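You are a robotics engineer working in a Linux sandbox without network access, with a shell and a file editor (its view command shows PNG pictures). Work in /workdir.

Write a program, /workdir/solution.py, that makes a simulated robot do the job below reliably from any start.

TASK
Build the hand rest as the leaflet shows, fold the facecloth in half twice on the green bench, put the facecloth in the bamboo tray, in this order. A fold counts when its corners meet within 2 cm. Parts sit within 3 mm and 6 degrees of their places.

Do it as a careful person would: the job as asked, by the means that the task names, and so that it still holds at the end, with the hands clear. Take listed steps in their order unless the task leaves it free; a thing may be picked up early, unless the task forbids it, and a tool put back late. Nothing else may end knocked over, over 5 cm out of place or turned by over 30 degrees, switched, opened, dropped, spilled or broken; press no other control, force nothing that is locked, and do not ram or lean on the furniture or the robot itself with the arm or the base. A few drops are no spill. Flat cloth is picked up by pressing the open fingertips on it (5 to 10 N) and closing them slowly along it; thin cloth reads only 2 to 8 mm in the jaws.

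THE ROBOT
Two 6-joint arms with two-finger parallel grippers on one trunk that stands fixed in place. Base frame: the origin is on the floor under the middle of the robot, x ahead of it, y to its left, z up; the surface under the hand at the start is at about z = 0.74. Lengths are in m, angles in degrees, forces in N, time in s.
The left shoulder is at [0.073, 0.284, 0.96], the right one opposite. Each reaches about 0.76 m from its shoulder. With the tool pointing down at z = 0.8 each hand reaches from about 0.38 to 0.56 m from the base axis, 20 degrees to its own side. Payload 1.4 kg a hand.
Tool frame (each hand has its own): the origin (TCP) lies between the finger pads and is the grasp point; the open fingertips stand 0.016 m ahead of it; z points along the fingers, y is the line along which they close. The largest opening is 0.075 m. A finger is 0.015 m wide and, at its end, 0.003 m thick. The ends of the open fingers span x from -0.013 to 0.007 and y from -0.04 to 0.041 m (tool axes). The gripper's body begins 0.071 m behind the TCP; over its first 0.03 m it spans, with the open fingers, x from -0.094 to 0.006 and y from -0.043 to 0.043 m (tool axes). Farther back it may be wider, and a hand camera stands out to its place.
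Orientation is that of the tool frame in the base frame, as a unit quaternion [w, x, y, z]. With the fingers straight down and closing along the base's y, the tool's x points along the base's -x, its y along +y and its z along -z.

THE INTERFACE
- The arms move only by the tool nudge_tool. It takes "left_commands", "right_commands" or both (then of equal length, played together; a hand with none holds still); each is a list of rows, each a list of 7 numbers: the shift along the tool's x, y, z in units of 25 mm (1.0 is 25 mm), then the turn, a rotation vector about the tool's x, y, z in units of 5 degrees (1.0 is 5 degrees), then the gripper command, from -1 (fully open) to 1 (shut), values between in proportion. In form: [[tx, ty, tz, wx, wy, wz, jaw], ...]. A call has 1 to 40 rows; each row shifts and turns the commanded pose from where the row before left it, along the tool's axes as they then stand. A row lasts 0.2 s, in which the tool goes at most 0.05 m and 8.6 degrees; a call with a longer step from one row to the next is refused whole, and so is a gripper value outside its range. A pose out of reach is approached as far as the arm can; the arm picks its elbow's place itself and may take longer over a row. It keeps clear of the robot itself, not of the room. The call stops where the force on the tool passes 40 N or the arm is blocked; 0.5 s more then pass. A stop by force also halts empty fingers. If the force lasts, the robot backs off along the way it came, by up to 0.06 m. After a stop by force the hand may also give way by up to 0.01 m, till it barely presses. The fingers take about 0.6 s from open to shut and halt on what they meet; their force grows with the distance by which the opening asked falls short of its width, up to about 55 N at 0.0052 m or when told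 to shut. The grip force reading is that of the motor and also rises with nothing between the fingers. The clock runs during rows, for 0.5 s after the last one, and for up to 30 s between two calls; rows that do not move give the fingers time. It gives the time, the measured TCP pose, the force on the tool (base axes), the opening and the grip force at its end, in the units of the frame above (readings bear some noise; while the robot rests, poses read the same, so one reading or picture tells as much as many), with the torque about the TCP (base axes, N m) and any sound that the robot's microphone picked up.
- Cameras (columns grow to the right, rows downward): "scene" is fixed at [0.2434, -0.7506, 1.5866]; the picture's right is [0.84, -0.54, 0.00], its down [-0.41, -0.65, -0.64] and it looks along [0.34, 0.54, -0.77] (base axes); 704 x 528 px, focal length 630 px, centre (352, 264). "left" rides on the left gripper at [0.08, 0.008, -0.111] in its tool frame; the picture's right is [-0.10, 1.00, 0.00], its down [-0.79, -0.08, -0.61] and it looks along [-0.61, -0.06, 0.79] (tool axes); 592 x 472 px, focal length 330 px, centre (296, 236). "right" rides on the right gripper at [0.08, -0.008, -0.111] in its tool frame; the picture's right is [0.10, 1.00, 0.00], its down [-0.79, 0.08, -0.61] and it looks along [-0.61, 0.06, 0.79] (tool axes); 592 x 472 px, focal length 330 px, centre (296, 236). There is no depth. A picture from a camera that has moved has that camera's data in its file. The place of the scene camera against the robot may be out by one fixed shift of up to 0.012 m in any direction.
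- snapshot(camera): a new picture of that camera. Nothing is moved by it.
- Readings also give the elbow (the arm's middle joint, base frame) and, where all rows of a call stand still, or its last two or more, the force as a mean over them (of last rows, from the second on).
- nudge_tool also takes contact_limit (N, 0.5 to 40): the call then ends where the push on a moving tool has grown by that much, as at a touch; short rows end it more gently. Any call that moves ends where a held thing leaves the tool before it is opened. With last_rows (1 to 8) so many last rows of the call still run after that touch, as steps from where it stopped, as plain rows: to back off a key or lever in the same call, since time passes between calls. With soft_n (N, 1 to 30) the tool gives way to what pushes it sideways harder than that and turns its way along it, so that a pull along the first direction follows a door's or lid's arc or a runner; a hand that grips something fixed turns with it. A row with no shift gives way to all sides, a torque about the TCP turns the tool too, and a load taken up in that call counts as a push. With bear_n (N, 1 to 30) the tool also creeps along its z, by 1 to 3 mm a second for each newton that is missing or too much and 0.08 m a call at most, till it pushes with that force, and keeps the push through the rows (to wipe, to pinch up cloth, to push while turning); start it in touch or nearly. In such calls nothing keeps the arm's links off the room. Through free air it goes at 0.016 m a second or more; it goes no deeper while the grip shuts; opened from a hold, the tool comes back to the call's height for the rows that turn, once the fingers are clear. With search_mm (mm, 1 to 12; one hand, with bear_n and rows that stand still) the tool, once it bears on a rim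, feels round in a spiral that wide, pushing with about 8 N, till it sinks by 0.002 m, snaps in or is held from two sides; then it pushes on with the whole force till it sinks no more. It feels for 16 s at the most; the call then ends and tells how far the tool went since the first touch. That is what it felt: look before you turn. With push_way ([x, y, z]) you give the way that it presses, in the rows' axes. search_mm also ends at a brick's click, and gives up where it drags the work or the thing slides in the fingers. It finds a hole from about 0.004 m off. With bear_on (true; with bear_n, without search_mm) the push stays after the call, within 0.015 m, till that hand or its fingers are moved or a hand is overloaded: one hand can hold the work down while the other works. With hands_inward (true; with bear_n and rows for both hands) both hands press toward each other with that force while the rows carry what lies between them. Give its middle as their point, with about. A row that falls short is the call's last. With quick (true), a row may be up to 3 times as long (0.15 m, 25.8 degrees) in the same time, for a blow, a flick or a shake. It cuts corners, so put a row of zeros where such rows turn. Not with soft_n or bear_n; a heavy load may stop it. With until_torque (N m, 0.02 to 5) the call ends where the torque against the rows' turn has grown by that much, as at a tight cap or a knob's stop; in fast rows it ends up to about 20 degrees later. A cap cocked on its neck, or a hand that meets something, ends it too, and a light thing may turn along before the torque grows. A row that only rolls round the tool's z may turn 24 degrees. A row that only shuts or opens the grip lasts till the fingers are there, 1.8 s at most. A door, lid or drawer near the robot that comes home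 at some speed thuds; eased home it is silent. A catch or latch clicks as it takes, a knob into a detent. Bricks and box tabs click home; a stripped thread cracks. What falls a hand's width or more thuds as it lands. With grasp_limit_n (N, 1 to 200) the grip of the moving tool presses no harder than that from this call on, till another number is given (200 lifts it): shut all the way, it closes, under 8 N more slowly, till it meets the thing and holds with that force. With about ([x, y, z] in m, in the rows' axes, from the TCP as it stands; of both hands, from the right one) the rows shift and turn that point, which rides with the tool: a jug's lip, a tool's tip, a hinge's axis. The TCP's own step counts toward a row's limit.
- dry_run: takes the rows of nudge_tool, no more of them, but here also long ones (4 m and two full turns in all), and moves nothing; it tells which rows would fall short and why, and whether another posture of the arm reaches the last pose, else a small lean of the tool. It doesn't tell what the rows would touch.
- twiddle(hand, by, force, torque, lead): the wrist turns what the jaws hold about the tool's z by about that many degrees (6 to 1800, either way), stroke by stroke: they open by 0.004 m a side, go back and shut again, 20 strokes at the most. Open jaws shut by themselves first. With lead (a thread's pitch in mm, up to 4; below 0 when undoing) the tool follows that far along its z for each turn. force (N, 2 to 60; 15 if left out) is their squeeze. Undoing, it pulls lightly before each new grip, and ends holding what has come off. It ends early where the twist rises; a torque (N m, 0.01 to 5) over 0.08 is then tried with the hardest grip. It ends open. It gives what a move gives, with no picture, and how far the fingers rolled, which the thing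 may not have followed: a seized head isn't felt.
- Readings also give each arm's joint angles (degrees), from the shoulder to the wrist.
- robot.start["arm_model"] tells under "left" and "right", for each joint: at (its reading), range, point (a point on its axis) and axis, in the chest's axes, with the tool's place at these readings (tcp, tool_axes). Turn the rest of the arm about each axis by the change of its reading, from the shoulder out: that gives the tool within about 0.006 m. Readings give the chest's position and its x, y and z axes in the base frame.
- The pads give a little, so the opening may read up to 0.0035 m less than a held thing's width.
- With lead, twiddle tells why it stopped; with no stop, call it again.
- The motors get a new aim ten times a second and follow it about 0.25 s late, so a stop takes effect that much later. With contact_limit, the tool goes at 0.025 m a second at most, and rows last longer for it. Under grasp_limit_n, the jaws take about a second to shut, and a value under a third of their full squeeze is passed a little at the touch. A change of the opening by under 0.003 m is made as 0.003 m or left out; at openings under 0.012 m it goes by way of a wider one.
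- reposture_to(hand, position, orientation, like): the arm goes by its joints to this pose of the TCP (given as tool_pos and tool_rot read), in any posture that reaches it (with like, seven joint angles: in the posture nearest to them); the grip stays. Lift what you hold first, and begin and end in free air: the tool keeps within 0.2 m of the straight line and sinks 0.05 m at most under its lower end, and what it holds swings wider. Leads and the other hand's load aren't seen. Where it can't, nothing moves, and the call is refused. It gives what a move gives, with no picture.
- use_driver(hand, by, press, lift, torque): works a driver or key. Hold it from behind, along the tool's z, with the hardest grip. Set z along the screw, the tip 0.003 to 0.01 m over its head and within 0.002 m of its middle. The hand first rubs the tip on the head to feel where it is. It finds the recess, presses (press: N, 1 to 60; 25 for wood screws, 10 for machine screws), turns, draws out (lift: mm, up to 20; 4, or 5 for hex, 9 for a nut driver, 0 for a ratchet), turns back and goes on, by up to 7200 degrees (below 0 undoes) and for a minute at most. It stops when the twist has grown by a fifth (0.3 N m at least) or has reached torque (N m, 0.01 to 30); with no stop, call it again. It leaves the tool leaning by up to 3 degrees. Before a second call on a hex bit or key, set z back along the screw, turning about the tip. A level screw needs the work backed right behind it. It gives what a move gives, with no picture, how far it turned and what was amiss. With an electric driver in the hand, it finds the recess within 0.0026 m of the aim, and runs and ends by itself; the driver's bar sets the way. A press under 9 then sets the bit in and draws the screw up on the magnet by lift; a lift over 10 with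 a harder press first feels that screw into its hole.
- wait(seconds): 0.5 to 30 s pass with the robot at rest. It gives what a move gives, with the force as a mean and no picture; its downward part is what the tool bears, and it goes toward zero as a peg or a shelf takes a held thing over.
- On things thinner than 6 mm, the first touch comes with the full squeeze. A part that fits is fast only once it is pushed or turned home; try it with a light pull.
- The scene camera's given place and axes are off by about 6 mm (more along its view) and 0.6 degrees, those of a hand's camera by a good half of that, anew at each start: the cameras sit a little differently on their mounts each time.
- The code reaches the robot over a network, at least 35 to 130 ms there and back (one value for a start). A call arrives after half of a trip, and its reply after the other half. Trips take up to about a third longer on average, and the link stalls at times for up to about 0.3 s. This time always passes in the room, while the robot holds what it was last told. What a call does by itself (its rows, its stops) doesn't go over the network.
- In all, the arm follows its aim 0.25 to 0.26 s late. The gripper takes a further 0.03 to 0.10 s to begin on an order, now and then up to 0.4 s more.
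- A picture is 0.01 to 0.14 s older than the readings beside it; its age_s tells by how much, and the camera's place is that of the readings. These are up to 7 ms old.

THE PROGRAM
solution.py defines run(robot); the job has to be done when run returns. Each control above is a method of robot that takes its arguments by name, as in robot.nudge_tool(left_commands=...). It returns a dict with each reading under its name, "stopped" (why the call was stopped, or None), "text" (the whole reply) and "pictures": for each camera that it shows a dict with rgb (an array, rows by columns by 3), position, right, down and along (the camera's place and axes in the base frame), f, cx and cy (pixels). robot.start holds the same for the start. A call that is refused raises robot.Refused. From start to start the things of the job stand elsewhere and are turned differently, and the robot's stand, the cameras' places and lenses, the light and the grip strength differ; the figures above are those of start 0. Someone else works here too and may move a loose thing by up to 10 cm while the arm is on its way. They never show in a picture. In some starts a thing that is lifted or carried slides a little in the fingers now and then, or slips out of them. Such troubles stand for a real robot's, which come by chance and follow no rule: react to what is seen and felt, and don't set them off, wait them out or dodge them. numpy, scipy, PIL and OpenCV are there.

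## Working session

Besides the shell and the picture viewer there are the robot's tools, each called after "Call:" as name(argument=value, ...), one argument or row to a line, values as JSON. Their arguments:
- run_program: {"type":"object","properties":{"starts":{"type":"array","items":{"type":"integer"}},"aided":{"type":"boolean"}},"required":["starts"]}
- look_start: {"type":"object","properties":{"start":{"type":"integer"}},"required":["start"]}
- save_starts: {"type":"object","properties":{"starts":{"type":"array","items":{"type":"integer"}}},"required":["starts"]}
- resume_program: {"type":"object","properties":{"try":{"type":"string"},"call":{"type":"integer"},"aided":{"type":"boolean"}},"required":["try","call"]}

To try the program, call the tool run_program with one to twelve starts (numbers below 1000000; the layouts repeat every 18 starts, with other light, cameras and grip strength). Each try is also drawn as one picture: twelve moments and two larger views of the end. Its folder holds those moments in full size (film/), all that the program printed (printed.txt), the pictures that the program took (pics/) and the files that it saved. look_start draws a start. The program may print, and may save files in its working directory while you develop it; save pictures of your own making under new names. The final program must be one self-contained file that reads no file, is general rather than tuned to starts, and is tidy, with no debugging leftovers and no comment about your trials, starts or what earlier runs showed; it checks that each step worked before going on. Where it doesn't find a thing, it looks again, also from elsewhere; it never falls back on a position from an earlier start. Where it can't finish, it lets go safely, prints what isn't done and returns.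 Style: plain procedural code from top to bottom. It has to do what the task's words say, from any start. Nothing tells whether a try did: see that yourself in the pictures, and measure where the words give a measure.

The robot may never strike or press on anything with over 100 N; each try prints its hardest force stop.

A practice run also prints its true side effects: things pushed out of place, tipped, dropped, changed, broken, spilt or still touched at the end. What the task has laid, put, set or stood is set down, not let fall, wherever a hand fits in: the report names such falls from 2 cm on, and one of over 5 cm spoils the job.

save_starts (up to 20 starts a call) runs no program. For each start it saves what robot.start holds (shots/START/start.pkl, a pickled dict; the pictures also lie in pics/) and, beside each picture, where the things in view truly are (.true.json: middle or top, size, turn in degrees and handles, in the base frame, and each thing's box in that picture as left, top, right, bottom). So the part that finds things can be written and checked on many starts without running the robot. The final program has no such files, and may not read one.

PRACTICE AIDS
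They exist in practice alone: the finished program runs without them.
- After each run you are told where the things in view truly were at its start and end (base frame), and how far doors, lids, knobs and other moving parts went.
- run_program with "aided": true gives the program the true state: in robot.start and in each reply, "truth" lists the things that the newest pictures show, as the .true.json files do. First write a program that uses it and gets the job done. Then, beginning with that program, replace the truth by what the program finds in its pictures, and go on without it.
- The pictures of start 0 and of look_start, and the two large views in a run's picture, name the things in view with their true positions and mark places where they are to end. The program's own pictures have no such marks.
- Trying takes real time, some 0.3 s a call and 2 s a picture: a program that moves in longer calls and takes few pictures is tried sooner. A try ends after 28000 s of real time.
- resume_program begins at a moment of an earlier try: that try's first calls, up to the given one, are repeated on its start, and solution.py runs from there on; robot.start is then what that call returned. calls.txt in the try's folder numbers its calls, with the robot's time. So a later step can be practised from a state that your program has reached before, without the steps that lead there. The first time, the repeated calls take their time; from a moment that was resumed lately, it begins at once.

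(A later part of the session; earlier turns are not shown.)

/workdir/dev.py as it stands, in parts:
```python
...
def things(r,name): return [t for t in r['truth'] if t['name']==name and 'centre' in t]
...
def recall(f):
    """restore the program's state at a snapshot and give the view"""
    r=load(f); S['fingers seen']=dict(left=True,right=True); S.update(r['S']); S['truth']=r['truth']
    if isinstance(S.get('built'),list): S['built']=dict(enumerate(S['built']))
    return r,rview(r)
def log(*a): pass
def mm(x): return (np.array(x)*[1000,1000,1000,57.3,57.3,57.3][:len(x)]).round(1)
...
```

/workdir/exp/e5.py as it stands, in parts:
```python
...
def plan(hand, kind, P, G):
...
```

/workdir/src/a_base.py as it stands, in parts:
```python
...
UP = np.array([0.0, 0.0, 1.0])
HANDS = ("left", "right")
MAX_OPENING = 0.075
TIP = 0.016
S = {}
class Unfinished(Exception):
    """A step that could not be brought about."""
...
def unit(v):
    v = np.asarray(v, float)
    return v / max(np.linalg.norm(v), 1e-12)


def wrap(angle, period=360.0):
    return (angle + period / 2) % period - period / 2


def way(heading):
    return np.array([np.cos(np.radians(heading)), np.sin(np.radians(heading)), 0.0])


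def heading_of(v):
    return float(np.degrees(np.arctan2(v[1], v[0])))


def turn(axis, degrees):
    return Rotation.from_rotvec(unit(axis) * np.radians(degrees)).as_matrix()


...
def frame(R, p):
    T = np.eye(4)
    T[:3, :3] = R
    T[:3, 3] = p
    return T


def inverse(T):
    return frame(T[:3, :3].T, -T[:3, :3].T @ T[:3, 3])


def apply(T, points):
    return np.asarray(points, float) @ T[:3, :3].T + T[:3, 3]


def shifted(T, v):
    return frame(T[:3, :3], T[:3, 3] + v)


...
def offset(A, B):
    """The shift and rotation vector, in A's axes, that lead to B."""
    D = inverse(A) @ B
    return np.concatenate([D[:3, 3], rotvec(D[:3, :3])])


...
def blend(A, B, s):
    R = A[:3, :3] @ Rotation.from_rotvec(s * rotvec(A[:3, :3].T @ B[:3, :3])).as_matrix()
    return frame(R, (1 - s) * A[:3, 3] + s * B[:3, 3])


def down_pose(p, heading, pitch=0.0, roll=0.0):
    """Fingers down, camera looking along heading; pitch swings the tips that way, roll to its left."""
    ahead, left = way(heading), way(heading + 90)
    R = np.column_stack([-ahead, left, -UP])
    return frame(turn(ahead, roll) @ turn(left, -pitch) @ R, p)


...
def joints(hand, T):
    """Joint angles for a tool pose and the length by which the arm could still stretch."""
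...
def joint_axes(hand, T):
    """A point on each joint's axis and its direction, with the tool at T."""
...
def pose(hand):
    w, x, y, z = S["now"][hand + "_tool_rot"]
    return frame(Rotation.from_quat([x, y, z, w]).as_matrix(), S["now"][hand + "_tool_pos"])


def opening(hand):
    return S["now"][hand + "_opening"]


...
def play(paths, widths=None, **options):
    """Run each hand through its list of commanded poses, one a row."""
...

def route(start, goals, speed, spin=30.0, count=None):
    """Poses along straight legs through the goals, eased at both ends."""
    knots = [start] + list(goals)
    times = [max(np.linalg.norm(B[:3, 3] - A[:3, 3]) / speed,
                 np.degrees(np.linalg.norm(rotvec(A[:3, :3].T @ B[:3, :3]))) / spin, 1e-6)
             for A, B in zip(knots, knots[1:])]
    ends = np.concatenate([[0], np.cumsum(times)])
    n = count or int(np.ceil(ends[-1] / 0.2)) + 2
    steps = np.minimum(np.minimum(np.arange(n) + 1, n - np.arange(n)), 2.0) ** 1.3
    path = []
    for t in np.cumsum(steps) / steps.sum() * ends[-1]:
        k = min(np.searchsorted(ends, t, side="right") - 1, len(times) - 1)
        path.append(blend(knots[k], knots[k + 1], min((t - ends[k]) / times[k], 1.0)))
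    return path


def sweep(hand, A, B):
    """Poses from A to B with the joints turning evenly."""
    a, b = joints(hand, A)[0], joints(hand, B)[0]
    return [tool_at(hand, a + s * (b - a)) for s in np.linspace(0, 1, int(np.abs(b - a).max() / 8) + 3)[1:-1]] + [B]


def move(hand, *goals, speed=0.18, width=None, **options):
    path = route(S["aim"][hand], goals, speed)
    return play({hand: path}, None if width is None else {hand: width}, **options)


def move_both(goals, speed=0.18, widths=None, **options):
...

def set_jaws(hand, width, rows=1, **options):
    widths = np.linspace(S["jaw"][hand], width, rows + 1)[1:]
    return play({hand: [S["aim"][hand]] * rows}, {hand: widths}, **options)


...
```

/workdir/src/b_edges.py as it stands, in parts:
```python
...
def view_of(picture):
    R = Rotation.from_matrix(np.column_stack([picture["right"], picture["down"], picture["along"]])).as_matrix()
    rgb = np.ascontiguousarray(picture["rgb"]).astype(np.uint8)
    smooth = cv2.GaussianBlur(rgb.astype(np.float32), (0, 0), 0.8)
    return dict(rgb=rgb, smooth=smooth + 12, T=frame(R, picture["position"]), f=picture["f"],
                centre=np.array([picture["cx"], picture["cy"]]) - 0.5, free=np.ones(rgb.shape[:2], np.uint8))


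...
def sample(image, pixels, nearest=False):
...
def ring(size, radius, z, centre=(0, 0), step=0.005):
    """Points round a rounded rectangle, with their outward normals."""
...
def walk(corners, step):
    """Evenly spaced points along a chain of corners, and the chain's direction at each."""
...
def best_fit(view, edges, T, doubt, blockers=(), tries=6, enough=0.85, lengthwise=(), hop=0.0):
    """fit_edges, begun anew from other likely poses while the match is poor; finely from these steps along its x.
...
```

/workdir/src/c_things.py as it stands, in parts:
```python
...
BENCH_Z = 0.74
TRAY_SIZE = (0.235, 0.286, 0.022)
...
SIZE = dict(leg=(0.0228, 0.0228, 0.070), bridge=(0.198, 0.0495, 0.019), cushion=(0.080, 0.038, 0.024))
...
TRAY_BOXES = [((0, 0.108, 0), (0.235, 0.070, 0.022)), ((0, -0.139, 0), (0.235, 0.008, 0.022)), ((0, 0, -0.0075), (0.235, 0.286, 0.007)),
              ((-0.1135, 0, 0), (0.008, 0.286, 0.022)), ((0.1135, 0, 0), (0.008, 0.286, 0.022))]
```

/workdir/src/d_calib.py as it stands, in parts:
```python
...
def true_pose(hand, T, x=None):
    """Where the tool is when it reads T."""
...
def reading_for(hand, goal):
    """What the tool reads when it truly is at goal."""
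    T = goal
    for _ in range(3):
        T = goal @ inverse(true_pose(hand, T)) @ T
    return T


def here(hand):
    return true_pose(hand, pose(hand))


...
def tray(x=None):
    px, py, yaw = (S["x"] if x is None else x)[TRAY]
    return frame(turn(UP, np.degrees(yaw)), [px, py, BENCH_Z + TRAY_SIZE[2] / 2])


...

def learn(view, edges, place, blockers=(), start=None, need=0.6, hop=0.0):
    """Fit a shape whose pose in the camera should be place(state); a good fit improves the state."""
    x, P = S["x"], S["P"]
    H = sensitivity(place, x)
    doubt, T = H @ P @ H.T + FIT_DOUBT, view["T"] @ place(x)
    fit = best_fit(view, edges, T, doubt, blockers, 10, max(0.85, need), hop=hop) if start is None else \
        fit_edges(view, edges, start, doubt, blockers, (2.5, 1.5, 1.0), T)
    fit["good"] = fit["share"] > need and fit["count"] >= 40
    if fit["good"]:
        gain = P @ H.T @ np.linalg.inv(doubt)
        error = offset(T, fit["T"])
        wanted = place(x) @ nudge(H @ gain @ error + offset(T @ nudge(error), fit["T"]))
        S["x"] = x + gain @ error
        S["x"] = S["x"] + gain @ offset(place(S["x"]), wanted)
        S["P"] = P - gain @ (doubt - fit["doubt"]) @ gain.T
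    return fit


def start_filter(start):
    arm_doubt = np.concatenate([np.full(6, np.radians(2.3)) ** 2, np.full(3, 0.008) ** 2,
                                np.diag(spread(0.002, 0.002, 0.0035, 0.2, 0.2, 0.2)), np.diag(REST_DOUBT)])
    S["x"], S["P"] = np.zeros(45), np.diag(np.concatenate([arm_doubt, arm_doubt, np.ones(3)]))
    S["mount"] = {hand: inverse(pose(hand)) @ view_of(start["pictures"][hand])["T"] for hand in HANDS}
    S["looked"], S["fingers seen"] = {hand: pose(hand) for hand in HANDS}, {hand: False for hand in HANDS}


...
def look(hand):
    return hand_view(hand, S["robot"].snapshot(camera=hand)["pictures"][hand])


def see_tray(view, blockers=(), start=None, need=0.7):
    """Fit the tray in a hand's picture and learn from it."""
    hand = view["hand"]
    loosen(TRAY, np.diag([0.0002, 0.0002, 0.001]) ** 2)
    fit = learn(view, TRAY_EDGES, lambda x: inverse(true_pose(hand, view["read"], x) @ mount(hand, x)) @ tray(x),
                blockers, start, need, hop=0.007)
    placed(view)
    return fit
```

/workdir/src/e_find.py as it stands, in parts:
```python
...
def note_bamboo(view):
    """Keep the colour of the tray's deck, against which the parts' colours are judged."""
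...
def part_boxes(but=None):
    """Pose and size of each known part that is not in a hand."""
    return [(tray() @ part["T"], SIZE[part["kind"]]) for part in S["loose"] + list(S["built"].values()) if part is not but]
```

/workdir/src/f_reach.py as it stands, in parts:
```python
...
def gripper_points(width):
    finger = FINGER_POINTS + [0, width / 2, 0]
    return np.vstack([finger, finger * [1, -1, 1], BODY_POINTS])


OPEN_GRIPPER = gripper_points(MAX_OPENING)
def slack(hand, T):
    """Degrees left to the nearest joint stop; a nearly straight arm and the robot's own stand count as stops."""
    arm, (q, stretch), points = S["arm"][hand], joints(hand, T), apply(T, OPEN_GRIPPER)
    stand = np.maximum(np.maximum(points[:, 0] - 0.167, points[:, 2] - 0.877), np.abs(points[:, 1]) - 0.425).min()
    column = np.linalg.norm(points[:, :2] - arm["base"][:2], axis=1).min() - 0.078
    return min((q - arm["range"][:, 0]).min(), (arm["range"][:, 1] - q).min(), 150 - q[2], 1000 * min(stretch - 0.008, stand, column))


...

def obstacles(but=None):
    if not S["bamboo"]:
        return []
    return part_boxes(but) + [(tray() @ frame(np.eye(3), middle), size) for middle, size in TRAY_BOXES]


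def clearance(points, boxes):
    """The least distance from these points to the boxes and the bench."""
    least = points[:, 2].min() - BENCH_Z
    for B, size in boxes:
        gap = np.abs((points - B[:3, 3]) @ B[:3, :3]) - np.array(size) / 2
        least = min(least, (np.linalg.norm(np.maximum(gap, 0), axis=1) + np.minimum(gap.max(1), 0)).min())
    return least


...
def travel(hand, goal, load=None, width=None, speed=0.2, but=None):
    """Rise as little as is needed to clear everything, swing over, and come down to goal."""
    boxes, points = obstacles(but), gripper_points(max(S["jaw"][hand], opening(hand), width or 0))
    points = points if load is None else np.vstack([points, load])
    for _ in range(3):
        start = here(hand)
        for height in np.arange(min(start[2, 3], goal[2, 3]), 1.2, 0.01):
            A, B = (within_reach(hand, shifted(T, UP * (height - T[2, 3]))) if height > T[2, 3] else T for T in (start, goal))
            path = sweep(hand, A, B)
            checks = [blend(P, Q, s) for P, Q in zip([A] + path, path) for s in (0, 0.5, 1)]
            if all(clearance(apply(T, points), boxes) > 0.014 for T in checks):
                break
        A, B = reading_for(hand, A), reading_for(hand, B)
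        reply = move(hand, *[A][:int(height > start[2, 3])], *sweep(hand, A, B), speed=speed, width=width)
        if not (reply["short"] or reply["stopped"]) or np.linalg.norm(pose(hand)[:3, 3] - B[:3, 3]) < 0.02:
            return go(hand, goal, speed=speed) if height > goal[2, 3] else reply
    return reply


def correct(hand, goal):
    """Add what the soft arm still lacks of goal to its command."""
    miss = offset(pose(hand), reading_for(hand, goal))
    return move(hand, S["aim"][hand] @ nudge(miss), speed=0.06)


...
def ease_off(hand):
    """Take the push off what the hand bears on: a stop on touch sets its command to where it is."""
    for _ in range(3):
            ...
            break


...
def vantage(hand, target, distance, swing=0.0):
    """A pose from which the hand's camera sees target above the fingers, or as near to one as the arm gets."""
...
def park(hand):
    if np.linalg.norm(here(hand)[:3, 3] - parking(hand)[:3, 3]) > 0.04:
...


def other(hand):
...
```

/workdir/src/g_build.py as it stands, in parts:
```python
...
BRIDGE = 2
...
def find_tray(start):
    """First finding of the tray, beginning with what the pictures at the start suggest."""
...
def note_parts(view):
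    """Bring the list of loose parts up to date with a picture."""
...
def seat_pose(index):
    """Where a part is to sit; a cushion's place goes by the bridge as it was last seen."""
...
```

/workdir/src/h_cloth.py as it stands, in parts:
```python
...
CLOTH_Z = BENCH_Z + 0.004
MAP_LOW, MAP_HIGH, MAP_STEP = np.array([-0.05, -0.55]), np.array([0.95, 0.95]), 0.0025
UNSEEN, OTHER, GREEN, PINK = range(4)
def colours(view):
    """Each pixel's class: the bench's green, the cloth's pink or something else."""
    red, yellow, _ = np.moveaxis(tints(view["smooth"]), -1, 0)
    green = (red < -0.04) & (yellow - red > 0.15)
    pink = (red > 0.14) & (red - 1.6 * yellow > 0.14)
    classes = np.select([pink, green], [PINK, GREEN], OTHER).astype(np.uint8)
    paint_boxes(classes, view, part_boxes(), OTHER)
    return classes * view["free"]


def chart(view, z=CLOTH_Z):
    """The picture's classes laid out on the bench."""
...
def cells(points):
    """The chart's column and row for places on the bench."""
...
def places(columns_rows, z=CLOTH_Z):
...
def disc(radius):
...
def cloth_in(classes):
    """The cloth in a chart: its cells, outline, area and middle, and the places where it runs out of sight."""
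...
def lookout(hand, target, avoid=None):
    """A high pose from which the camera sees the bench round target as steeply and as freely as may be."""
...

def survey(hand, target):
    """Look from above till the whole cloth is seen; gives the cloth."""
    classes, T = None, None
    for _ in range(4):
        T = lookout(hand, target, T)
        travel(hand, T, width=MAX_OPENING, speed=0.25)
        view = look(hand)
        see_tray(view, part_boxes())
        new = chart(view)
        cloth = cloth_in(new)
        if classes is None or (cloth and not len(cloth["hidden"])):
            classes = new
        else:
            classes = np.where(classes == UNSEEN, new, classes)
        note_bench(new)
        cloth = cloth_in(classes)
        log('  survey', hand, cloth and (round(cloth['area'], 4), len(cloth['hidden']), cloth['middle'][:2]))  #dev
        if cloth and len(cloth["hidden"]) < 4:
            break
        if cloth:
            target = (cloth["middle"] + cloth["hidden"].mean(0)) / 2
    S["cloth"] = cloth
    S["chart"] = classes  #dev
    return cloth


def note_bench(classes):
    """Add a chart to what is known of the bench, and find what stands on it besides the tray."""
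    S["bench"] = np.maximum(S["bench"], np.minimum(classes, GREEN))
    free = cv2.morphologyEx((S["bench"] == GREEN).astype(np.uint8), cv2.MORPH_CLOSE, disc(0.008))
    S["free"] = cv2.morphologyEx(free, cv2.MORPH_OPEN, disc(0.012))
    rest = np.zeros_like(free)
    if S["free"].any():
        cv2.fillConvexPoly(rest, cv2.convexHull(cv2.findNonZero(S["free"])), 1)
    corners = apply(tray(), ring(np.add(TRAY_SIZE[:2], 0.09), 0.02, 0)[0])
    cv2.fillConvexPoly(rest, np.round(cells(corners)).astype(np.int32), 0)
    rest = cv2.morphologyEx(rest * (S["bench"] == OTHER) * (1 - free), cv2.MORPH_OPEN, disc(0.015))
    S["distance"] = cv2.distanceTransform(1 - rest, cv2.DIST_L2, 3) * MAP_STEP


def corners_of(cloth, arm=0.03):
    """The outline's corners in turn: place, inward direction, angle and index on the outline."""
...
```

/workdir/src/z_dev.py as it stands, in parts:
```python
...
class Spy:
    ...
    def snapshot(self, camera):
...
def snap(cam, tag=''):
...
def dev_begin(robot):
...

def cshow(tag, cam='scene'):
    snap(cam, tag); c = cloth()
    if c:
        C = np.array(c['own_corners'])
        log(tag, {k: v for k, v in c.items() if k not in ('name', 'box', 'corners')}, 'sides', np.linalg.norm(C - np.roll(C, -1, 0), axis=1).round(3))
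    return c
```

```bash
cd /workdir && python3 - <<'EOF'
import re
p='src/a_base.py'; s=open(p).read()
old=s[s.index('def route(start'):s.index('def sweep(hand')]
new='''def route(legs, speed, spin=30.0):
    """For each hand, poses along straight legs through its goals, in step with each other and eased at both ends."""
    knots = {hand: [S["aim"][hand]] + list(goals) for hand, goals in legs.items()}
    times = np.max([[max(np.linalg.norm(B[:3, 3] - A[:3, 3]) / speed, np.degrees(np.linalg.norm(offset(A, B)[3:])) / spin, 1e-6)
                     for A, B in zip(poses, poses[1:])] for poses in knots.values()], axis=0)
    ends = np.concatenate([[0], np.cumsum(times)])
    n = int(np.ceil(ends[-1] / 0.2)) + 2
    steps = np.minimum(np.minimum(np.arange(n) + 1, n - np.arange(n)), 2.0) ** 1.3
    stages = np.interp(np.cumsum(steps) / steps.sum() * ends[-1], ends, np.arange(len(ends)) - 1e-9)
    return {hand: [blend(poses[int(s)], poses[int(s) + 1], s % 1) for s in stages] for hand, poses in knots.items()}


'''
s=s.replace(old,new)
old=s[s.index('def move(hand'):s.index('def set_jaws')]
new='''def move(hand, *goals, speed=0.18, width=None, **options):
    return play(route({hand: goals}, speed), None if width is None else {hand: width}, **options)


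'''
s=s.replace(old,new)
open(p,'w').write(s)

p='src/d_calib.py'; s=open(p).read()
s=s.replace('def learn(view, edges, place, blockers=(), start=None, need=0.6, hop=0.0):','def learn(view, edges, place, blockers=(), start=None, need=0.6, hop=0.0, tries=10):')
s=s.replace('best_fit(view, edges, T, doubt, blockers, 10, max','best_fit(view, edges, T, doubt, blockers, tries, max')
s=s.replace('def see_tray(view, blockers=(), start=None, need=0.7):','def see_tray(view, blockers=(), start=None, need=0.7, tries=10):')
s=s.replace('blockers, start, need, hop=0.007)','blockers, start, need, 0.007, tries)')
s+='''

def feel_bench(hand, height):
    """Learn from fingertips that bear on something at this height."""
    def tip_height(x):
        return apply(true_pose(hand, pose(hand), x), [0, 0, TIP])[2]
    H = np.array([tip_height(S["x"] + 1e-6 * e) - tip_height(S["x"]) for e in np.eye(len(S["x"]))]) / 1e-6
    gain = S["P"] @ H / (H @ S["P"] @ H + 0.004 ** 2)
    S["x"] = S["x"] + gain * (height - tip_height(S["x"]))
    S["P"] = S["P"] - np.outer(gain, H @ S["P"])
'''
open(p,'w').write(s)

p='src/h_cloth.py'; s=open(p).read()
s=s.replace('green = (red < -0.04) & (yellow - red > 0.15)','green = (red < -0.05) & (yellow - red > 0.21)')
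s=s.replace('''    rest = cv2.morphologyEx(rest * (S["bench"] == OTHER)''','''    rest[:int(cells([0.3, 0])[1])] = 0
    rest = cv2.morphologyEx(rest * (S["bench"] == OTHER)''')
old=s[s.index('def survey(hand'):s.index('def note_bench')]
new='''def meet_tray(hand):
    """Calibrate the second hand on the tray, as far as it gets a good view of it."""
    for T in (vantage(hand, tray()[:3, 3], 0.40), lookout(hand, tray()[:3, 3]), vantage(hand, tray()[:3, 3], 0.46, 25)):
        travel(hand, T, width=MAX_OPENING, speed=0.25)
        view = look(hand)
        fit = see_tray(view, part_boxes(), need=0.8, tries=80)
        log('meet', hand, round(fit['share'], 2), fit['count'])  #dev
        note_bench(chart(view))
        if fit["good"]:
            return note_bamboo(view)


def nearest_hand(p):
    return min(HANDS, key=lambda hand: np.linalg.norm(p - S["arm"][hand]["base"]))


def survey(target=None):
    """Look from above, and elsewhere if need be, till the whole cloth is seen; gives the cloth."""
    spots = [np.array([x, y, CLOTH_Z]) for x, y in ((0.45, 0.2), (0.3, 0.55), (0.45, -0.15), (0.6, 0.45), (0.3, -0.5))]
    classes, T, cloth, hand = None, None, None, None
    for _ in range(7):
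        if target is None:
            guess = cloth_in(chart(view_of(S["robot"].snapshot(camera="scene")["pictures"]["scene"]))) if len(spots) == 5 else None
            spots = [guess["middle"]] * bool(guess) + spots if guess else spots
            target, classes = spots.pop(0), None
        if classes is None and (hand is None or hand != nearest_hand(target)):
            hand = nearest_hand(target)
            park(other(hand))
        T = lookout(hand, target, T)
        travel(hand, T, width=MAX_OPENING, speed=0.25)
        view = look(hand)
        see_tray(view, part_boxes(), need=0.8)
        new = chart(view)
        note_bench(new)
        cloth = cloth_in(new)
        classes = new if classes is None or (cloth and not len(cloth["hidden"])) else np.where(classes == UNSEEN, new, classes)
        cloth = cloth_in(classes)
        log('  survey', hand, cloth and (round(float(cloth['area']), 4), len(cloth['hidden']), cloth['middle'][:2]))  #dev
        if cloth and len(cloth["hidden"]) < 4:
            break
        target = cloth and (cloth["middle"] + cloth["hidden"].mean(0)) / 2
    if not cloth:
        raise Unfinished("the facecloth was not found")
    S["cloth"] = cloth
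    return cloth


'''
s=s.replace(old,new)
open(p,'w').write(s)

p='src/f_reach.py'; s=open(p).read()
old=s[s.index('def obstacles('):s.index('def clearance')]
new='''def obstacles(but=None):
    if not S["bamboo"]:
        return []
    return part_boxes(but) + [(tray() @ frame(np.eye(3), middle), size) for middle, size in TRAY_BOXES]


'''
s=s.replace('''    boxes, points = obstacles(but), gripper_points(max(S["jaw"][hand], opening(hand), width or 0))
''','''    boxes, points = obstacles(but), gripper_points(max(S["jaw"][hand], opening(hand), width or 0))
    if S["cloth"]:
        boxes.append((frame(np.eye(3), S["cloth"]["middle"]), (0.36, 0.36, 0.07)))
''')
open(p,'w').write(s)
EOF
cat > src/i_handle.py <<'EOF'


# ---------------------------------------------------------------- handling the cloth

SIDE = 0.28
HANG_Z = BENCH_Z + 0.29
SIDES = dict(left=1, right=-1)


def tips(T):
    return apply(T, [0, 0, TIP])


def tip_pose(p, heading, pitch=0.0):
    T = down_pose(p, heading, pitch)
    return shifted(T, -TIP * T[:3, 2])


def leaning(hand, p, heading):
    """The fingertips at p, the tool leaning outward as little as the arm needs."""
    axis, upright = way(heading_of(p - S["arm"][hand]["base"]) - 90), down_pose(p, heading)[:3, :3]
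    options = [turn(axis, lean) @ upright for lean in [*range(0, 61, 2), *range(-2, -21, -2)]]
    return max((frame(R, p - TIP * R[:, 2]) for R in options), key=lambda T: min(slack(hand, T), 6.0))


def strain(hand, points, height):
    """How awkward it is for a hand to have its fingertips this high over these places."""
    r = np.linalg.norm((np.asarray(points) - S["arm"][hand]["base"])[..., :2], axis=-1)
    high = (height - BENCH_Z) / (HANG_Z - BENCH_Z)
    lean = np.maximum(r - 0.47 + 0.15 * high, 0) * (215 - 35 * high)
    return lean ** 2 / 30 + 3000 * np.maximum(0.25 - r, 0) + 3000 * np.maximum(0.22 - np.asarray(points)[..., 0], 0)


def crowding(points):
    """Cost of cloth at these places (the last but one axis) for lying off the free bench or near other things."""
    at = cells(points)
    local = np.abs(apply(inverse(tray()), points)[..., :2]) - np.array(TRAY_SIZE[:2]) / 2
    rest = np.abs(apply(inverse(seat_pose(BRIDGE)), points)[..., :2]) - np.array(SIZE["bridge"][:2]) / 2
    inside = sample(cv2.distanceTransform(S["free"], cv2.DIST_L2, 3) * MAP_STEP, at, nearest=True)
    lacks = [0.015 - inside, 0.05 - sample(S["distance"], at), 0.03 - local.max(-1), 0.08 - rest.max(-1)]
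    return 2500 * np.maximum(lacks, 0).max(-1).sum(0) + 5 * (inside == 0).sum(-1)


def work_square():
    """The place and direction for the spread cloth that suit both arms best."""
    xs, ys, yaws = (a.ravel() for a in np.meshgrid(np.arange(0.3, 0.56, 0.01), np.arange(-0.2, 0.5, 0.01), np.arange(-60, 61, 10)))
    frames = np.array([frame(turn(UP, yaw), [x, y, CLOTH_Z]) for x, y, yaw in zip(xs, ys, yaws)])

    def spots(local):
        return np.einsum("nij,kj->nki", frames[:, :3, :3], np.array(local, float)) + frames[:, None, :3, 3]
    cost = crowding(spots(ring((SIDE, SIDE), 0.002, 0, step=0.07)[0].tolist() + [[x, y, 0] for x in (-0.14, 0.14) for y in (-0.14, 0.14)]))
    for hand, side in SIDES.items():
        cost += strain(hand, spots([[0.125, 0.12 * side, 0], [-0.125, 0.12 * side, 0]]), BENCH_Z).sum(1)
        cost += 0.5 * strain(hand, spots([[-0.17, 0.12 * side, 0]]), HANG_Z)[:, 0]
    log('square', frames[cost.argmin()][:2, 3], yaws[cost.argmin()], round(cost.min()))  #dev
    return frames[cost.argmin()]


def plan_pinch(hand, p, closing, leeway=0):
    """Cost and pose of the best way to have both fingertips on the bench at p, closing about along this heading."""
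    boxes, points, plans = obstacles(), gripper_points(0.05), []
    for heading in [closing + flip + d for flip in (90, -90) for d in range(-leeway, leeway + 1, 10)]:
        for pitch in range(-15, 41, 5):
            T = tip_pose([*p[:2], BENCH_Z], heading, pitch)
            reach = min(slack(hand, T), slack(hand, shifted(T, 0.06 * UP)) + 3)
            cost = abs(pitch) + 0.25 * abs(wrap(heading - closing - 90, 180)) + 15 * max(0, 7 - reach)
            if reach > -5:
                at = apply(shifted(T, 0.015 * UP), points)
                room = min(clearance(at, boxes), (sample(S["distance"], cells(at)) + 0.2 * (at[:, 2] - BENCH_Z)).min() - 0.025)
                cost += 1e4 * max(0, 0.012 - room) + 0.03 * abs(joints(hand, T)[0][5])
            plans.append((cost, T))
    return min(plans, key=lambda plan: plan[0])


def apart(poses):
    """The gap between the two arms' grippers and forearms."""
    clouds = [np.vstack([apply(T, OPEN_GRIPPER), walk(joint_axes(hand, T)[0][2:5], 0.03)[0]]) for hand, T in poses.items()]
    return np.linalg.norm(clouds[0][:, None] - clouds[1], axis=2).min()


def cloth_shift(view, p, radius=0.11, reach=0.06):
    """By how much the cloth round p lies elsewhere in this picture than in the survey; None if it looks different."""
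    classes, r, m = chart(view), int(radius / MAP_STEP), int(reach / MAP_STEP)
    around = lambda image, n: sample(image, np.stack(np.meshgrid(*[np.arange(-n, n + 1)] * 2), -1) + np.round(cells(p)), nearest=True)
    known = around(S["cloth"]["mask"], r).astype(np.float32)
    pink, green = (around((classes == kind).astype(np.float32), r + m) for kind in (PINK, GREEN))
    window = disc(radius).astype(np.float32)[:2 * r + 1, :2 * r + 1]
    count = lambda image, weights: cv2.matchTemplate(image, weights * window, cv2.TM_CCORR)
    wrong = (count(pink, 1 - known) + count(green, known) + 5) / (count(pink + green, 1) + 5)
    steps = (np.indices(wrong.shape) - m) * MAP_STEP
    best = np.unravel_index((wrong + 5 * (steps ** 2).sum(0)).argmin(), wrong.shape)
    log('  shift', view['hand'], mm(steps[(slice(None), *best)]), round(float(wrong[best]), 3))  #dev
    return np.array([steps[0][best], steps[1][best], 0]) if wrong[best] < 0.08 else None


def hover(hand, T):
    """Go above a pinch and look; gives the pinch as this hand sees it, or None if the cloth is not as surveyed."""
    above = leaning(hand, tips(T) + 0.07 * UP, heading_of(-T[:3, 0]))
    travel(hand, shifted(T, 0.07 * UP) if slack(hand, shifted(T, 0.07 * UP)) > 0 else above, width=MAX_OPENING, speed=0.25)
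    shift = cloth_shift(look(hand), tips(T))
    return None if shift is None else shifted(T, shift)


def pinch(hand, T, width=0.04, force=7.0):
    """Press the open fingertips on the cloth, close them slowly and lift a little; True if cloth is held."""
    S["jaw"][hand] = width
    correct(hand, shifted(T, 0.03 * UP))
    correct(hand, shifted(T, 0.012 * UP))
    down = dict(bear_n=force, push_way=list(map(float, -pose(hand)[2, :3])))
    play({hand: [S["aim"][hand]] * 6}, **down)
    log('  bear', hand, mm(tips(here(hand)) - tips(T)), S['now'][hand + '_contact_force'])  #dev
    set_jaws(hand, 0.0, 8, **down)
    log('  shut', hand, mm(tips(here(hand)) - tips(T)), opening(hand))  #dev
    feel_bench(hand, BENCH_Z + 0.001)
    ease_off(hand)
    move(hand, shifted(S["aim"][hand], 0.025 * UP), speed=0.06)
    return holds_cloth(hand)


def holds_cloth(hand):
    return opening(hand) > 0.0012


def let_go(hands, back=(0, 0, 0), width=0.03):
    """Open the fingers and lift them off the cloth."""
    play({hand: [S["aim"][hand]] * 3 for hand in hands}, {hand: width for hand in hands})
    play(route({hand: [shifted(S["aim"][hand], np.add(back, 0.06 * UP))] for hand in hands}, 0.08))


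def carry(paths, speed=0.1):
    """Take the fingertips of each hand through its (place, heading) pairs."""
    return play(route({hand: [reading_for(hand, leaning(hand, p, heading)) for p, heading in path] for hand, path in paths.items()}, speed))


def facing(hand):
    """The heading of a hand's tool, were it stood upright."""
    R = here(hand)[:3, :3]
    return heading_of(-Rotation.align_vectors([-UP], [R[:, 2]])[0].as_matrix() @ R[:, 0])


def corner_pairs(cloth):
    """Pairs of corners that may end one edge of the cloth, the likeliest first."""
    outline, corners = corners_of(cloth)
    pairs = []
    for a in corners:
        for b in corners:
            chord = b["p"] - a["p"]
            arc = np.roll(outline, -a["index"], 0)[:(b["index"] - a["index"]) % len(outline) + 1]
            if 0.1 < np.linalg.norm(chord) < SIDE + 0.025:
                bulge = np.abs(np.cross(arc - a["p"], unit(chord))[:, 2]).max()
                merit = np.linalg.norm(chord) - 1.5 * bulge - 0.0007 * (abs(a["angle"] - 90) + abs(b["angle"] - 90))
                pairs.append((merit, a, b))
    return sorted(pairs, key=lambda pair: -pair[0])


def plan_pair(a, b):
    """Cost and poses of pinching two corners, one with each hand."""
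    plans = []
    for pair in ((a, b), (b, a)):
        pinches = {hand: plan_pinch(hand, c["p"] + 0.024 * c["inward"], heading_of(c["inward"]), 40) for hand, c in zip(HANDS, pair)}
        poses = {hand: plan[1] for hand, plan in pinches.items()}
        crossed = max(0, abs(wrap(heading_of(pair[0]["p"] - pair[1]["p"]) - heading_of(S["square"][:3, 1]))) - 90)
        plans.append((sum(plan[0] for plan in pinches.values()) + 3e3 * max(0, 0.08 - apart(poses)) + crossed, poses))
    return min(plans, key=lambda plan: plan[0])


def drag(cloth, a, b):
    """Slide the cloth by its middle to where both hands reach these two corners."""
    shifts = np.array([[x, y, 0] for x in np.arange(-0.1, 0.11, 0.01) for y in np.arange(-0.1, 0.11, 0.01)])
    cost = 100 * np.linalg.norm(shifts, axis=1)
    shifts = shifts + (S["square"][:3, 3] - cloth["middle"])
    cost += crowding(shifts[:, None] + cloth["outline"][::20])
    cost += np.min([sum(strain(hand, c["p"] + shifts, BENCH_Z) for hand, c in zip(HANDS, pair)) for pair in ((a, b), (b, a))], axis=0)
    shift = shifts[cost.argmin()]
    p = cloth["middle"] + 0.04 * unit(shift)
    hand = min(HANDS, key=lambda h: strain(h, [p, p + shift], BENCH_Z).sum())
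    park(other(hand))
    log('drag', hand, shift)  #dev
    T = hover(hand, plan_pinch(hand, p, heading_of(shift), 90)[1])
    if T is None:
        return cloth["middle"]
    if pinch(hand, T, 0.05):
        carry({hand: [(tips(T) + s * shift + 0.03 * UP, facing(hand)) for s in np.linspace(0, 1, 5)]})
    let_go([hand], width=0.05)
    return cloth["middle"] + shift


def hang_and_lay(width):
    """With a corner in each hand: lift the cloth till it hangs free, and lay it out over the work square."""
    square = S["square"]
    left, right = (tips(here(hand)) for hand in HANDS)
    yaw, across = heading_of(square[:3, 0]), heading_of(left - right) - 90
    turned = wrap(yaw - across)
    headings = {hand: facing(hand) for hand in HANDS}

    def held(middle, share):
        for hand, side in SIDES.items():
            p = middle + side * width / 2 * way(across + 90 + share * turned)
            outward = heading_of(p - S["arm"][hand]["base"])
            paths[hand].append((p, outward + np.clip(wrap(headings[hand] + share * turned - outward), -100, 100)))
    paths, start, top = dict(left=[], right=[]), (left + right) / 2, apply(square, [-0.17, 0, HANG_Z - CLOTH_Z])
    for s in np.linspace(0, 1, 8)[1:]:
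        held(start + (top - start) * [s ** 2, s ** 2, s], s ** 2)
    carry(paths, 0.12)
    cshow('hang')  #dev
    paths = dict(left=[], right=[])
    for s, z in ((-0.16, 0.26), (-0.12, 0.23), (-0.05, 0.17), (0.02, 0.11), (0.08, 0.055), (0.125, 0.015)):
        held(apply(square, [s, 0, z]), 1.0)
    carry(paths, 0.1)
    log('  laid', [(mm(tips(here(h)) - paths[h][-1][0]).tolist(), opening(h)) for h in HANDS])  #dev


def spread_out(cloth):
    """One step toward a flat cloth on the work square; gives the place where it then lies."""
    pairs = corner_pairs(cloth)
    plans = [(plan_pair(a, b), merit, a, b) for merit, a, b in pairs[:3] if merit > pairs[0][0] - 0.03]
    (cost, poses), merit, a, b = min(plans, key=lambda plan: plan[0][0] - 1000 * plan[1])
    log('pairs', [(round(p[0][0]), round(float(p[1]), 3), p[2]['p'][:2].round(2).tolist(), p[3]['p'][:2].round(2).tolist()) for p in plans])  #dev
    if cost > 110:
        return drag(cloth, a, b)
    width = np.linalg.norm(tips(poses["left"]) - tips(poses["right"]))
    for hand in HANDS:
        poses[hand] = hover(hand, poses[hand])
        if poses[hand] is None:
            return cloth["middle"]
    held = [hand for hand in HANDS if pinch(hand, poses[hand])]
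    if len(held) == 2:
        hang_and_lay(min(width, 0.24))
    let_go(HANDS)
    return S["square"][:3, 3] if len(held) == 2 else cloth["middle"]
EOF
python3 - <<'EOF'
p='/workdir/src/z_dev.py'; s=open(p).read()
old=s[s.index('def cshow'):]
new='''def cshow(tag, cam='scene'):
    if not S.get('truth'): return
    snap(cam, tag); c = cloth()
    if c:
        C = np.array(c['own_corners'])
        log('TRUTH', tag, 'open', c.get('lies_open'), 'top', c.get('top_z'), (C * 1000).round().astype(int).tolist(), 'sides', (np.linalg.norm(C - np.roll(C, -1, 0), axis=1) * 1000).round().astype(int).tolist(), {k: v for k, v in c.items() if k not in ('name', 'box', 'corners', 'centre', 'top_z', 'own_corners', 'lies_open')} or '')
    return c

def prepare(robot):
    dev_begin(robot); start_filter(S['robot'].start)
    S.update(loose=[], built={}, bamboo={}, bench=0, cloth=None)
    view = find_tray(S['robot'].start); note_parts(view); first = view['hand']
    note_bench(chart(view))
    park(first)
    meet_tray(other(first))
    return first
'''
open(p,'w').write(s.replace(old,new))
EOF
cat > exp/e9.py <<'EOF'

def run(robot):
    prepare(robot)
    c = survey()
    S['square'] = work_square()
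    for k in range(3):
        where = spread_out(c)
        c = survey(where)
        cshow('after')
        if c['area'] > 0.074: break
    print(S['now']['t'])
EOF
./build.sh exp/e9.py
cat > exp/v4.py <<'EOF'
exec(open('/workdir/dev.py').read())
import time
for d in sorted(glob.glob(f'/workdir/runs/012_start*'))[1:]:
    fs=sorted(glob.glob(d+'/snap_*survey*')); S['bench']=0
    c=None
    for f in fs:
        b=S['bench']; r,v=recall(f); S['bench']=b; ch=chart(v); note_bench(ch); cc=cloth_in(ch)
        if cc and (c is None or len(cc['hidden'])<len(c['hidden'])): c=cc
    t=time.time(); S['square']=work_square(); print(d, S['square'][:2,3], heading_of(S['square'][:3,0]), time.time()-t)
    pairs=corner_pairs(c); print([(round(float(m),3),a['p'][:2].round(2).tolist(),b['p'][:2].round(2).tolist()) for m,a,b in pairs[:3]])
    t=time.time(); print(plan_pair(*pairs[0][1:])[0], time.time()-t)
    S['cloth']=c; print(cloth_shift(v,pairs[0][1]['p']))
EOF
python3 exp/v4.py
```

```text
/workdir/runs/012_start11 [0.42 0.19] -19.999999999999996 0.6564178466796875
[(0.198, [0.3, 0.21], [0.53, 0.28]), (0.188, [0.53, 0.28], [0.38, 0.46]), (0.16, [0.38, 0.46], [0.3, 0.21])]
69.6509155537284 0.4636063575744629
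[0.0175 0.0025 0.    ]
/workdir/runs/012_start12 [0.46 0.1 ] -9.999999999999998 0.622687816619873
[(0.205, [0.48, 0.14], [0.72, 0.08]), (0.199, [0.72, 0.08], [0.7, 0.3]), (0.156, [0.7, 0.3], [0.52, 0.25])]
849.9398337762141 0.3796043395996094
[ 0.0075 -0.0025  0.    ]
/workdir/runs/012_start13 [0.41 0.  ] -9.999999999999998 0.6473658084869385
[(0.2, [0.34, 0.14], [0.58, 0.17]), (0.184, [0.58, 0.17], [0.46, 0.37]), (0.163, [0.46, 0.37], [0.34, 0.14])]
192.98289723425543 0.45735788345336914
[-0.015  0.015  0.   ]
/workdir/runs/012_start15 [0.42 0.02] 0.0 0.6226916313171387
[(0.204, [0.41, 0.12], [0.67, 0.12]), (0.2, [0.67, 0.12], [0.57, 0.35]), (0.163, [0.57, 0.35], [0.41, 0.12])]
525.9144280276591 0.39760851860046387
[-0.0125  0.005   0.    ]
/workdir/runs/012_start17 [ 0.41 -0.2 ] 50.00000000000001 0.8187053203582764
[(0.218, [0.24, 0.51], [0.33, 0.74]), (0.197, [0.33, 0.74], [0.09, 0.76]), (0.185, [0.09, 0.76], [0.24, 0.51])]
3495.6436358897586 0.47860264778137207
[ 0.06   -0.0475  0.    ]
```

Call:
run_program(
  starts=[0,5,11,12,13,15],
  aided=true,
)

```text
start 0: the program ran to its end; ended at 196 s after 65 calls; force stops 0; side effects: none; picture: runs/013_start0/film.png
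truly, at the start (base frame, m): walnut bridge middle [0.447, -0.419, 0.756], turned 155.0 degrees; brass leg middle [0.553, -0.314, 0.782], turned -26.0 degrees; brass leg middle [0.473, -0.275, 0.782], turned -26.0 degrees; wrist cushion middle [0.532, -0.375, 0.759], turned 152.0 degrees; wrist cushion middle [0.429, -0.325, 0.759], turned 156.0 degrees; facecloth middle [0.479, 0.193, 0.755], its own corners [[0.428, 0.248, 0.743], [0.363, 0.136, 0.752], [0.596, 0.139, 0.743], [0.561, 0.338, 0.746]], 48% lying open; green bench top [0.578, -0.053, 0.74], turned -90.0 degrees; bamboo tray top [0.471, -0.369, 0.747], turned 154.0 degrees; bamboo tray middle [0.458, -0.396, 0.751], turned 154.0 degrees
truly, at the end (base frame, m): walnut bridge middle [0.447, -0.419, 0.756], turned 155.0 degrees; brass leg middle [0.553, -0.314, 0.782], turned -26.0 degrees; brass leg middle [0.473, -0.275, 0.782], turned -26.0 degrees; wrist cushion middle [0.532, -0.375, 0.759], turned 152.0 degrees; wrist cushion middle [0.429, -0.325, 0.759], turned 156.0 degrees; facecloth middle [0.508, 0.069, 0.745], its own corners [[0.565, -0.085, 0.76], [0.355, -0.062, 0.743], [0.39, 0.234, 0.743], [0.614, 0.182, 0.748]], 84% lying open; green bench top [0.578, -0.053, 0.74], turned -90.0 degrees; bamboo tray top [0.471, -0.369, 0.747], turned 154.0 degrees; bamboo tray middle [0.458, -0.396, 0.751], turned 154.0 degrees
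195.7

start 5: the program ran to its end; ended at 180 s after 59 calls; force stops 0; side effects: none; picture: runs/013_start5/film.png
truly, at the start (base frame, m): walnut bridge middle [0.429, -0.225, 0.756], turned -25.0 degrees; brass leg middle [0.322, -0.329, 0.782], turned 154.0 degrees; brass leg middle [0.403, -0.369, 0.782], turned 154.0 degrees; wrist cushion middle [0.344, -0.269, 0.759], turned -28.0 degrees; wrist cushion middle [0.446, -0.319, 0.759], turned -24.0 degrees; facecloth middle [0.455, 0.301, 0.755], its own corners [[0.412, 0.362, 0.743], [0.335, 0.263, 0.753], [0.56, 0.239, 0.743], [0.562, 0.43, 0.746]], 49% lying open; green bench top [0.577, 0.097, 0.74], turned -90.0 degrees; bamboo tray top [0.404, -0.275, 0.747], turned -26.0 degrees; bamboo tray middle [0.417, -0.247, 0.751], turned -26.0 degrees
truly, at the end (base frame, m): walnut bridge middle [0.429, -0.225, 0.756], turned -25.0 degrees; brass leg middle [0.322, -0.329, 0.782], turned 154.0 degrees; brass leg middle [0.403, -0.369, 0.782], turned 154.0 degrees; wrist cushion middle [0.344, -0.269, 0.759], turned -28.0 degrees; wrist cushion middle [0.446, -0.319, 0.759], turned -24.0 degrees; facecloth middle [0.39, 0.17, 0.756], its own corners [[0.397, 0.307, 0.745], [0.273, 0.205, 0.743], [0.5, 0.157, 0.743], [0.494, 0.242, 0.745]], 37% lying open; green bench top [0.577, 0.097, 0.74], turned -90.0 degrees; bamboo tray top [0.404, -0.275, 0.747], turned -26.0 degrees; bamboo tray middle [0.417, -0.247, 0.751], turned -26.0 degrees
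179.9

start 11: the program ran to its end; ended at 129 s after 42 calls; force stops 0; side effects: none; picture: runs/013_start11/film.png
truly, at the start (base frame, m): walnut bridge middle [0.304, -0.243, 0.756], turned 69.0 degrees; brass leg middle [0.417, -0.342, 0.782], turned -112.0 degrees; brass leg middle [0.45, -0.258, 0.782], turned -112.0 degrees; wrist cushion middle [0.355, -0.325, 0.759], turned 66.0 degrees; wrist cushion middle [0.397, -0.219, 0.759], turned 70.0 degrees; facecloth middle [0.372, 0.307, 0.755], its own corners [[0.302, 0.332, 0.743], [0.298, 0.205, 0.752], [0.494, 0.32, 0.743], [0.371, 0.47, 0.746]], 48% lying open; green bench top [0.477, 0.147, 0.74], turned -90.0 degrees; bamboo tray top [0.356, -0.264, 0.747], turned 68.0 degrees; bamboo tray middle [0.327, -0.253, 0.751], turned 68.0 degrees; hand rest leaflet middle [0.689, 0.003, 0.873], turned -95.0 degrees
truly, at the end (base frame, m): walnut bridge middle [0.304, -0.243, 0.756], turned 69.0 degrees; brass leg middle [0.417, -0.342, 0.782], turned -112.0 degrees; brass leg middle [0.45, -0.258, 0.782], turned -112.0 degrees; wrist cushion middle [0.355, -0.325, 0.759], turned 66.0 degrees; wrist cushion middle [0.397, -0.219, 0.759], turned 70.0 degrees; facecloth middle [0.47, 0.197, 0.744], its own corners [[0.288, 0.116, 0.743], [0.56, 0.007, 0.743], [0.576, 0.285, 0.743], [0.397, 0.393, 0.745]], 91% lying open; green bench top [0.477, 0.147, 0.74], turned -90.0 degrees; bamboo tray top [0.356, -0.264, 0.747], turned 68.0 degrees; bamboo tray middle [0.327, -0.253, 0.751], turned 68.0 degrees
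128.4

start 12: the program ran to its end; ended at 187 s after 71 calls; force stops 0; side effects: none; picture: runs/013_start12/film.png
truly, at the start (base frame, m): walnut bridge middle [0.535, -0.262, 0.756], turned 1.0 degrees; brass leg middle [0.486, -0.403, 0.782], turned -180.0 degrees; brass leg middle [0.576, -0.403, 0.782], turned -180.0 degrees; wrist cushion middle [0.478, -0.339, 0.759], turned -2.0 degrees; wrist cushion middle [0.592, -0.339, 0.759], turned 2.0 degrees; facecloth middle [0.592, 0.169, 0.756], its own corners [[0.55, 0.234, 0.743], [0.471, 0.131, 0.751], [0.702, 0.104, 0.743], [0.695, 0.296, 0.746]], 48% lying open; green bench top [0.627, -0.003, 0.74], turned -90.0 degrees; bamboo tray top [0.535, -0.318, 0.747], turned 0.0 degrees
truly, at the end (base frame, m): walnut bridge middle [0.535, -0.262, 0.756], turned 1.0 degrees; brass leg middle [0.486, -0.403, 0.782], turned -180.0 degrees; brass leg middle [0.576, -0.403, 0.782], turned -180.0 degrees; wrist cushion middle [0.478, -0.339, 0.759], turned -2.0 degrees; wrist cushion middle [0.592, -0.339, 0.759], turned 2.0 degrees; facecloth middle [0.411, 0.182, 0.752], its own corners [[0.355, 0.284, 0.743], [0.288, 0.162, 0.759], [0.524, 0.129, 0.743], [0.567, 0.217, 0.746]], 55% lying open; green bench top [0.627, -0.003, 0.74], turned -90.0 degrees; bamboo tray top [0.535, -0.318, 0.747], turned 0.0 degrees; bamboo tray middle [0.535, -0.287, 0.751], turned 0.0 degrees
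186.5

start 13: the program ran to its end; ended at 166 s after 126 calls; force stops 0; side effects: none; picture: runs/013_start13/film.png
truly, at the start (base frame, m): walnut bridge middle [0.37, -0.413, 0.756], turned -75.0 degrees; brass leg middle [0.221, -0.399, 0.782], turned 104.0 degrees; brass leg middle [0.242, -0.486, 0.782], turned 104.0 degrees; wrist cushion middle [0.281, -0.377, 0.759], turned -78.0 degrees; wrist cushion middle [0.308, -0.487, 0.759], turned -74.0 degrees; facecloth middle [0.428, 0.211, 0.756], its own corners [[0.361, 0.252, 0.743], [0.33, 0.128, 0.755], [0.55, 0.196, 0.743], [0.456, 0.372, 0.746]], 48% lying open; green bench top [0.528, -0.003, 0.74], turned -90.0 degrees; bamboo tray top [0.315, -0.427, 0.747], turned -76.0 degrees; bamboo tray middle [0.345, -0.42, 0.751], turned -76.0 degrees; hand rest leaflet middle [0.699, -0.156, 0.873], turned -106.0 degrees
truly, at the end (base frame, m): walnut bridge middle [0.37, -0.413, 0.756], turned -75.0 degrees; brass leg middle [0.221, -0.399, 0.782], turned 104.0 degrees; brass leg middle [0.242, -0.486, 0.782], turned 104.0 degrees; wrist cushion middle [0.281, -0.377, 0.759], turned -78.0 degrees; facecloth middle [0.383, 0.15, 0.753], its own corners [[0.28, 0.215, 0.743], [0.281, 0.067, 0.746], [0.507, 0.177, 0.743], [0.421, 0.307, 0.745]], 50% lying open; green bench top [0.528, -0.003, 0.74], turned -90.0 degrees; swatch wheel leaflet middle [0.556, 0.15, 0.519], turned -90.0 degrees; hand rest leaflet middle [0.699, -0.156, 0.873], turned -106.0 degrees
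165.9

start 15: the program ran to its end; ended at 182 s after 75 calls; force stops 0; side effects: hand towel is still touched; picture: runs/013_start15/film.png
truly, at the start (base frame, m): walnut bridge middle [0.342, -0.323, 0.756], turned -151.0 degrees; brass leg middle [0.321, -0.174, 0.782], turned 28.0 degrees; brass leg middle [0.241, -0.216, 0.782], turned 28.0 degrees; wrist cushion middle [0.357, -0.228, 0.759], turned -154.0 degrees; wrist cushion middle [0.256, -0.281, 0.759], turned -150.0 degrees; facecloth middle [0.472, 0.189, 0.756], its own corners [[0.416, 0.235, 0.743], [0.364, 0.121, 0.757], [0.588, 0.155, 0.743], [0.527, 0.345, 0.746]], 46% lying open; green bench top [0.477, -0.003, 0.74], turned -90.0 degrees; bamboo tray top [0.316, -0.273, 0.747], turned -152.0 degrees; bamboo tray middle [0.33, -0.3, 0.751], turned -152.0 degrees; hand rest leaflet middle [0.669, -0.084, 0.873], turned -91.0 degrees
truly, at the end (base frame, m): walnut bridge middle [0.342, -0.323, 0.756], turned -151.0 degrees; brass leg middle [0.321, -0.174, 0.782], turned 28.0 degrees; brass leg middle [0.241, -0.216, 0.782], turned 28.0 degrees; wrist cushion middle [0.357, -0.228, 0.759], turned -154.0 degrees; wrist cushion middle [0.256, -0.281, 0.759], turned -150.0 degrees; facecloth middle [0.386, 0.198, 0.753], its own corners [[0.287, 0.283, 0.743], [0.283, 0.139, 0.748], [0.499, 0.144, 0.743], [0.507, 0.311, 0.746]], 49% lying open; green bench top [0.477, -0.003, 0.74], turned -90.0 degrees; bamboo tray top [0.316, -0.273, 0.747], turned -152.0 degrees; hand rest leaflet middle [0.669, -0.084, 0.873], turned -91.0 degrees
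181.8
```

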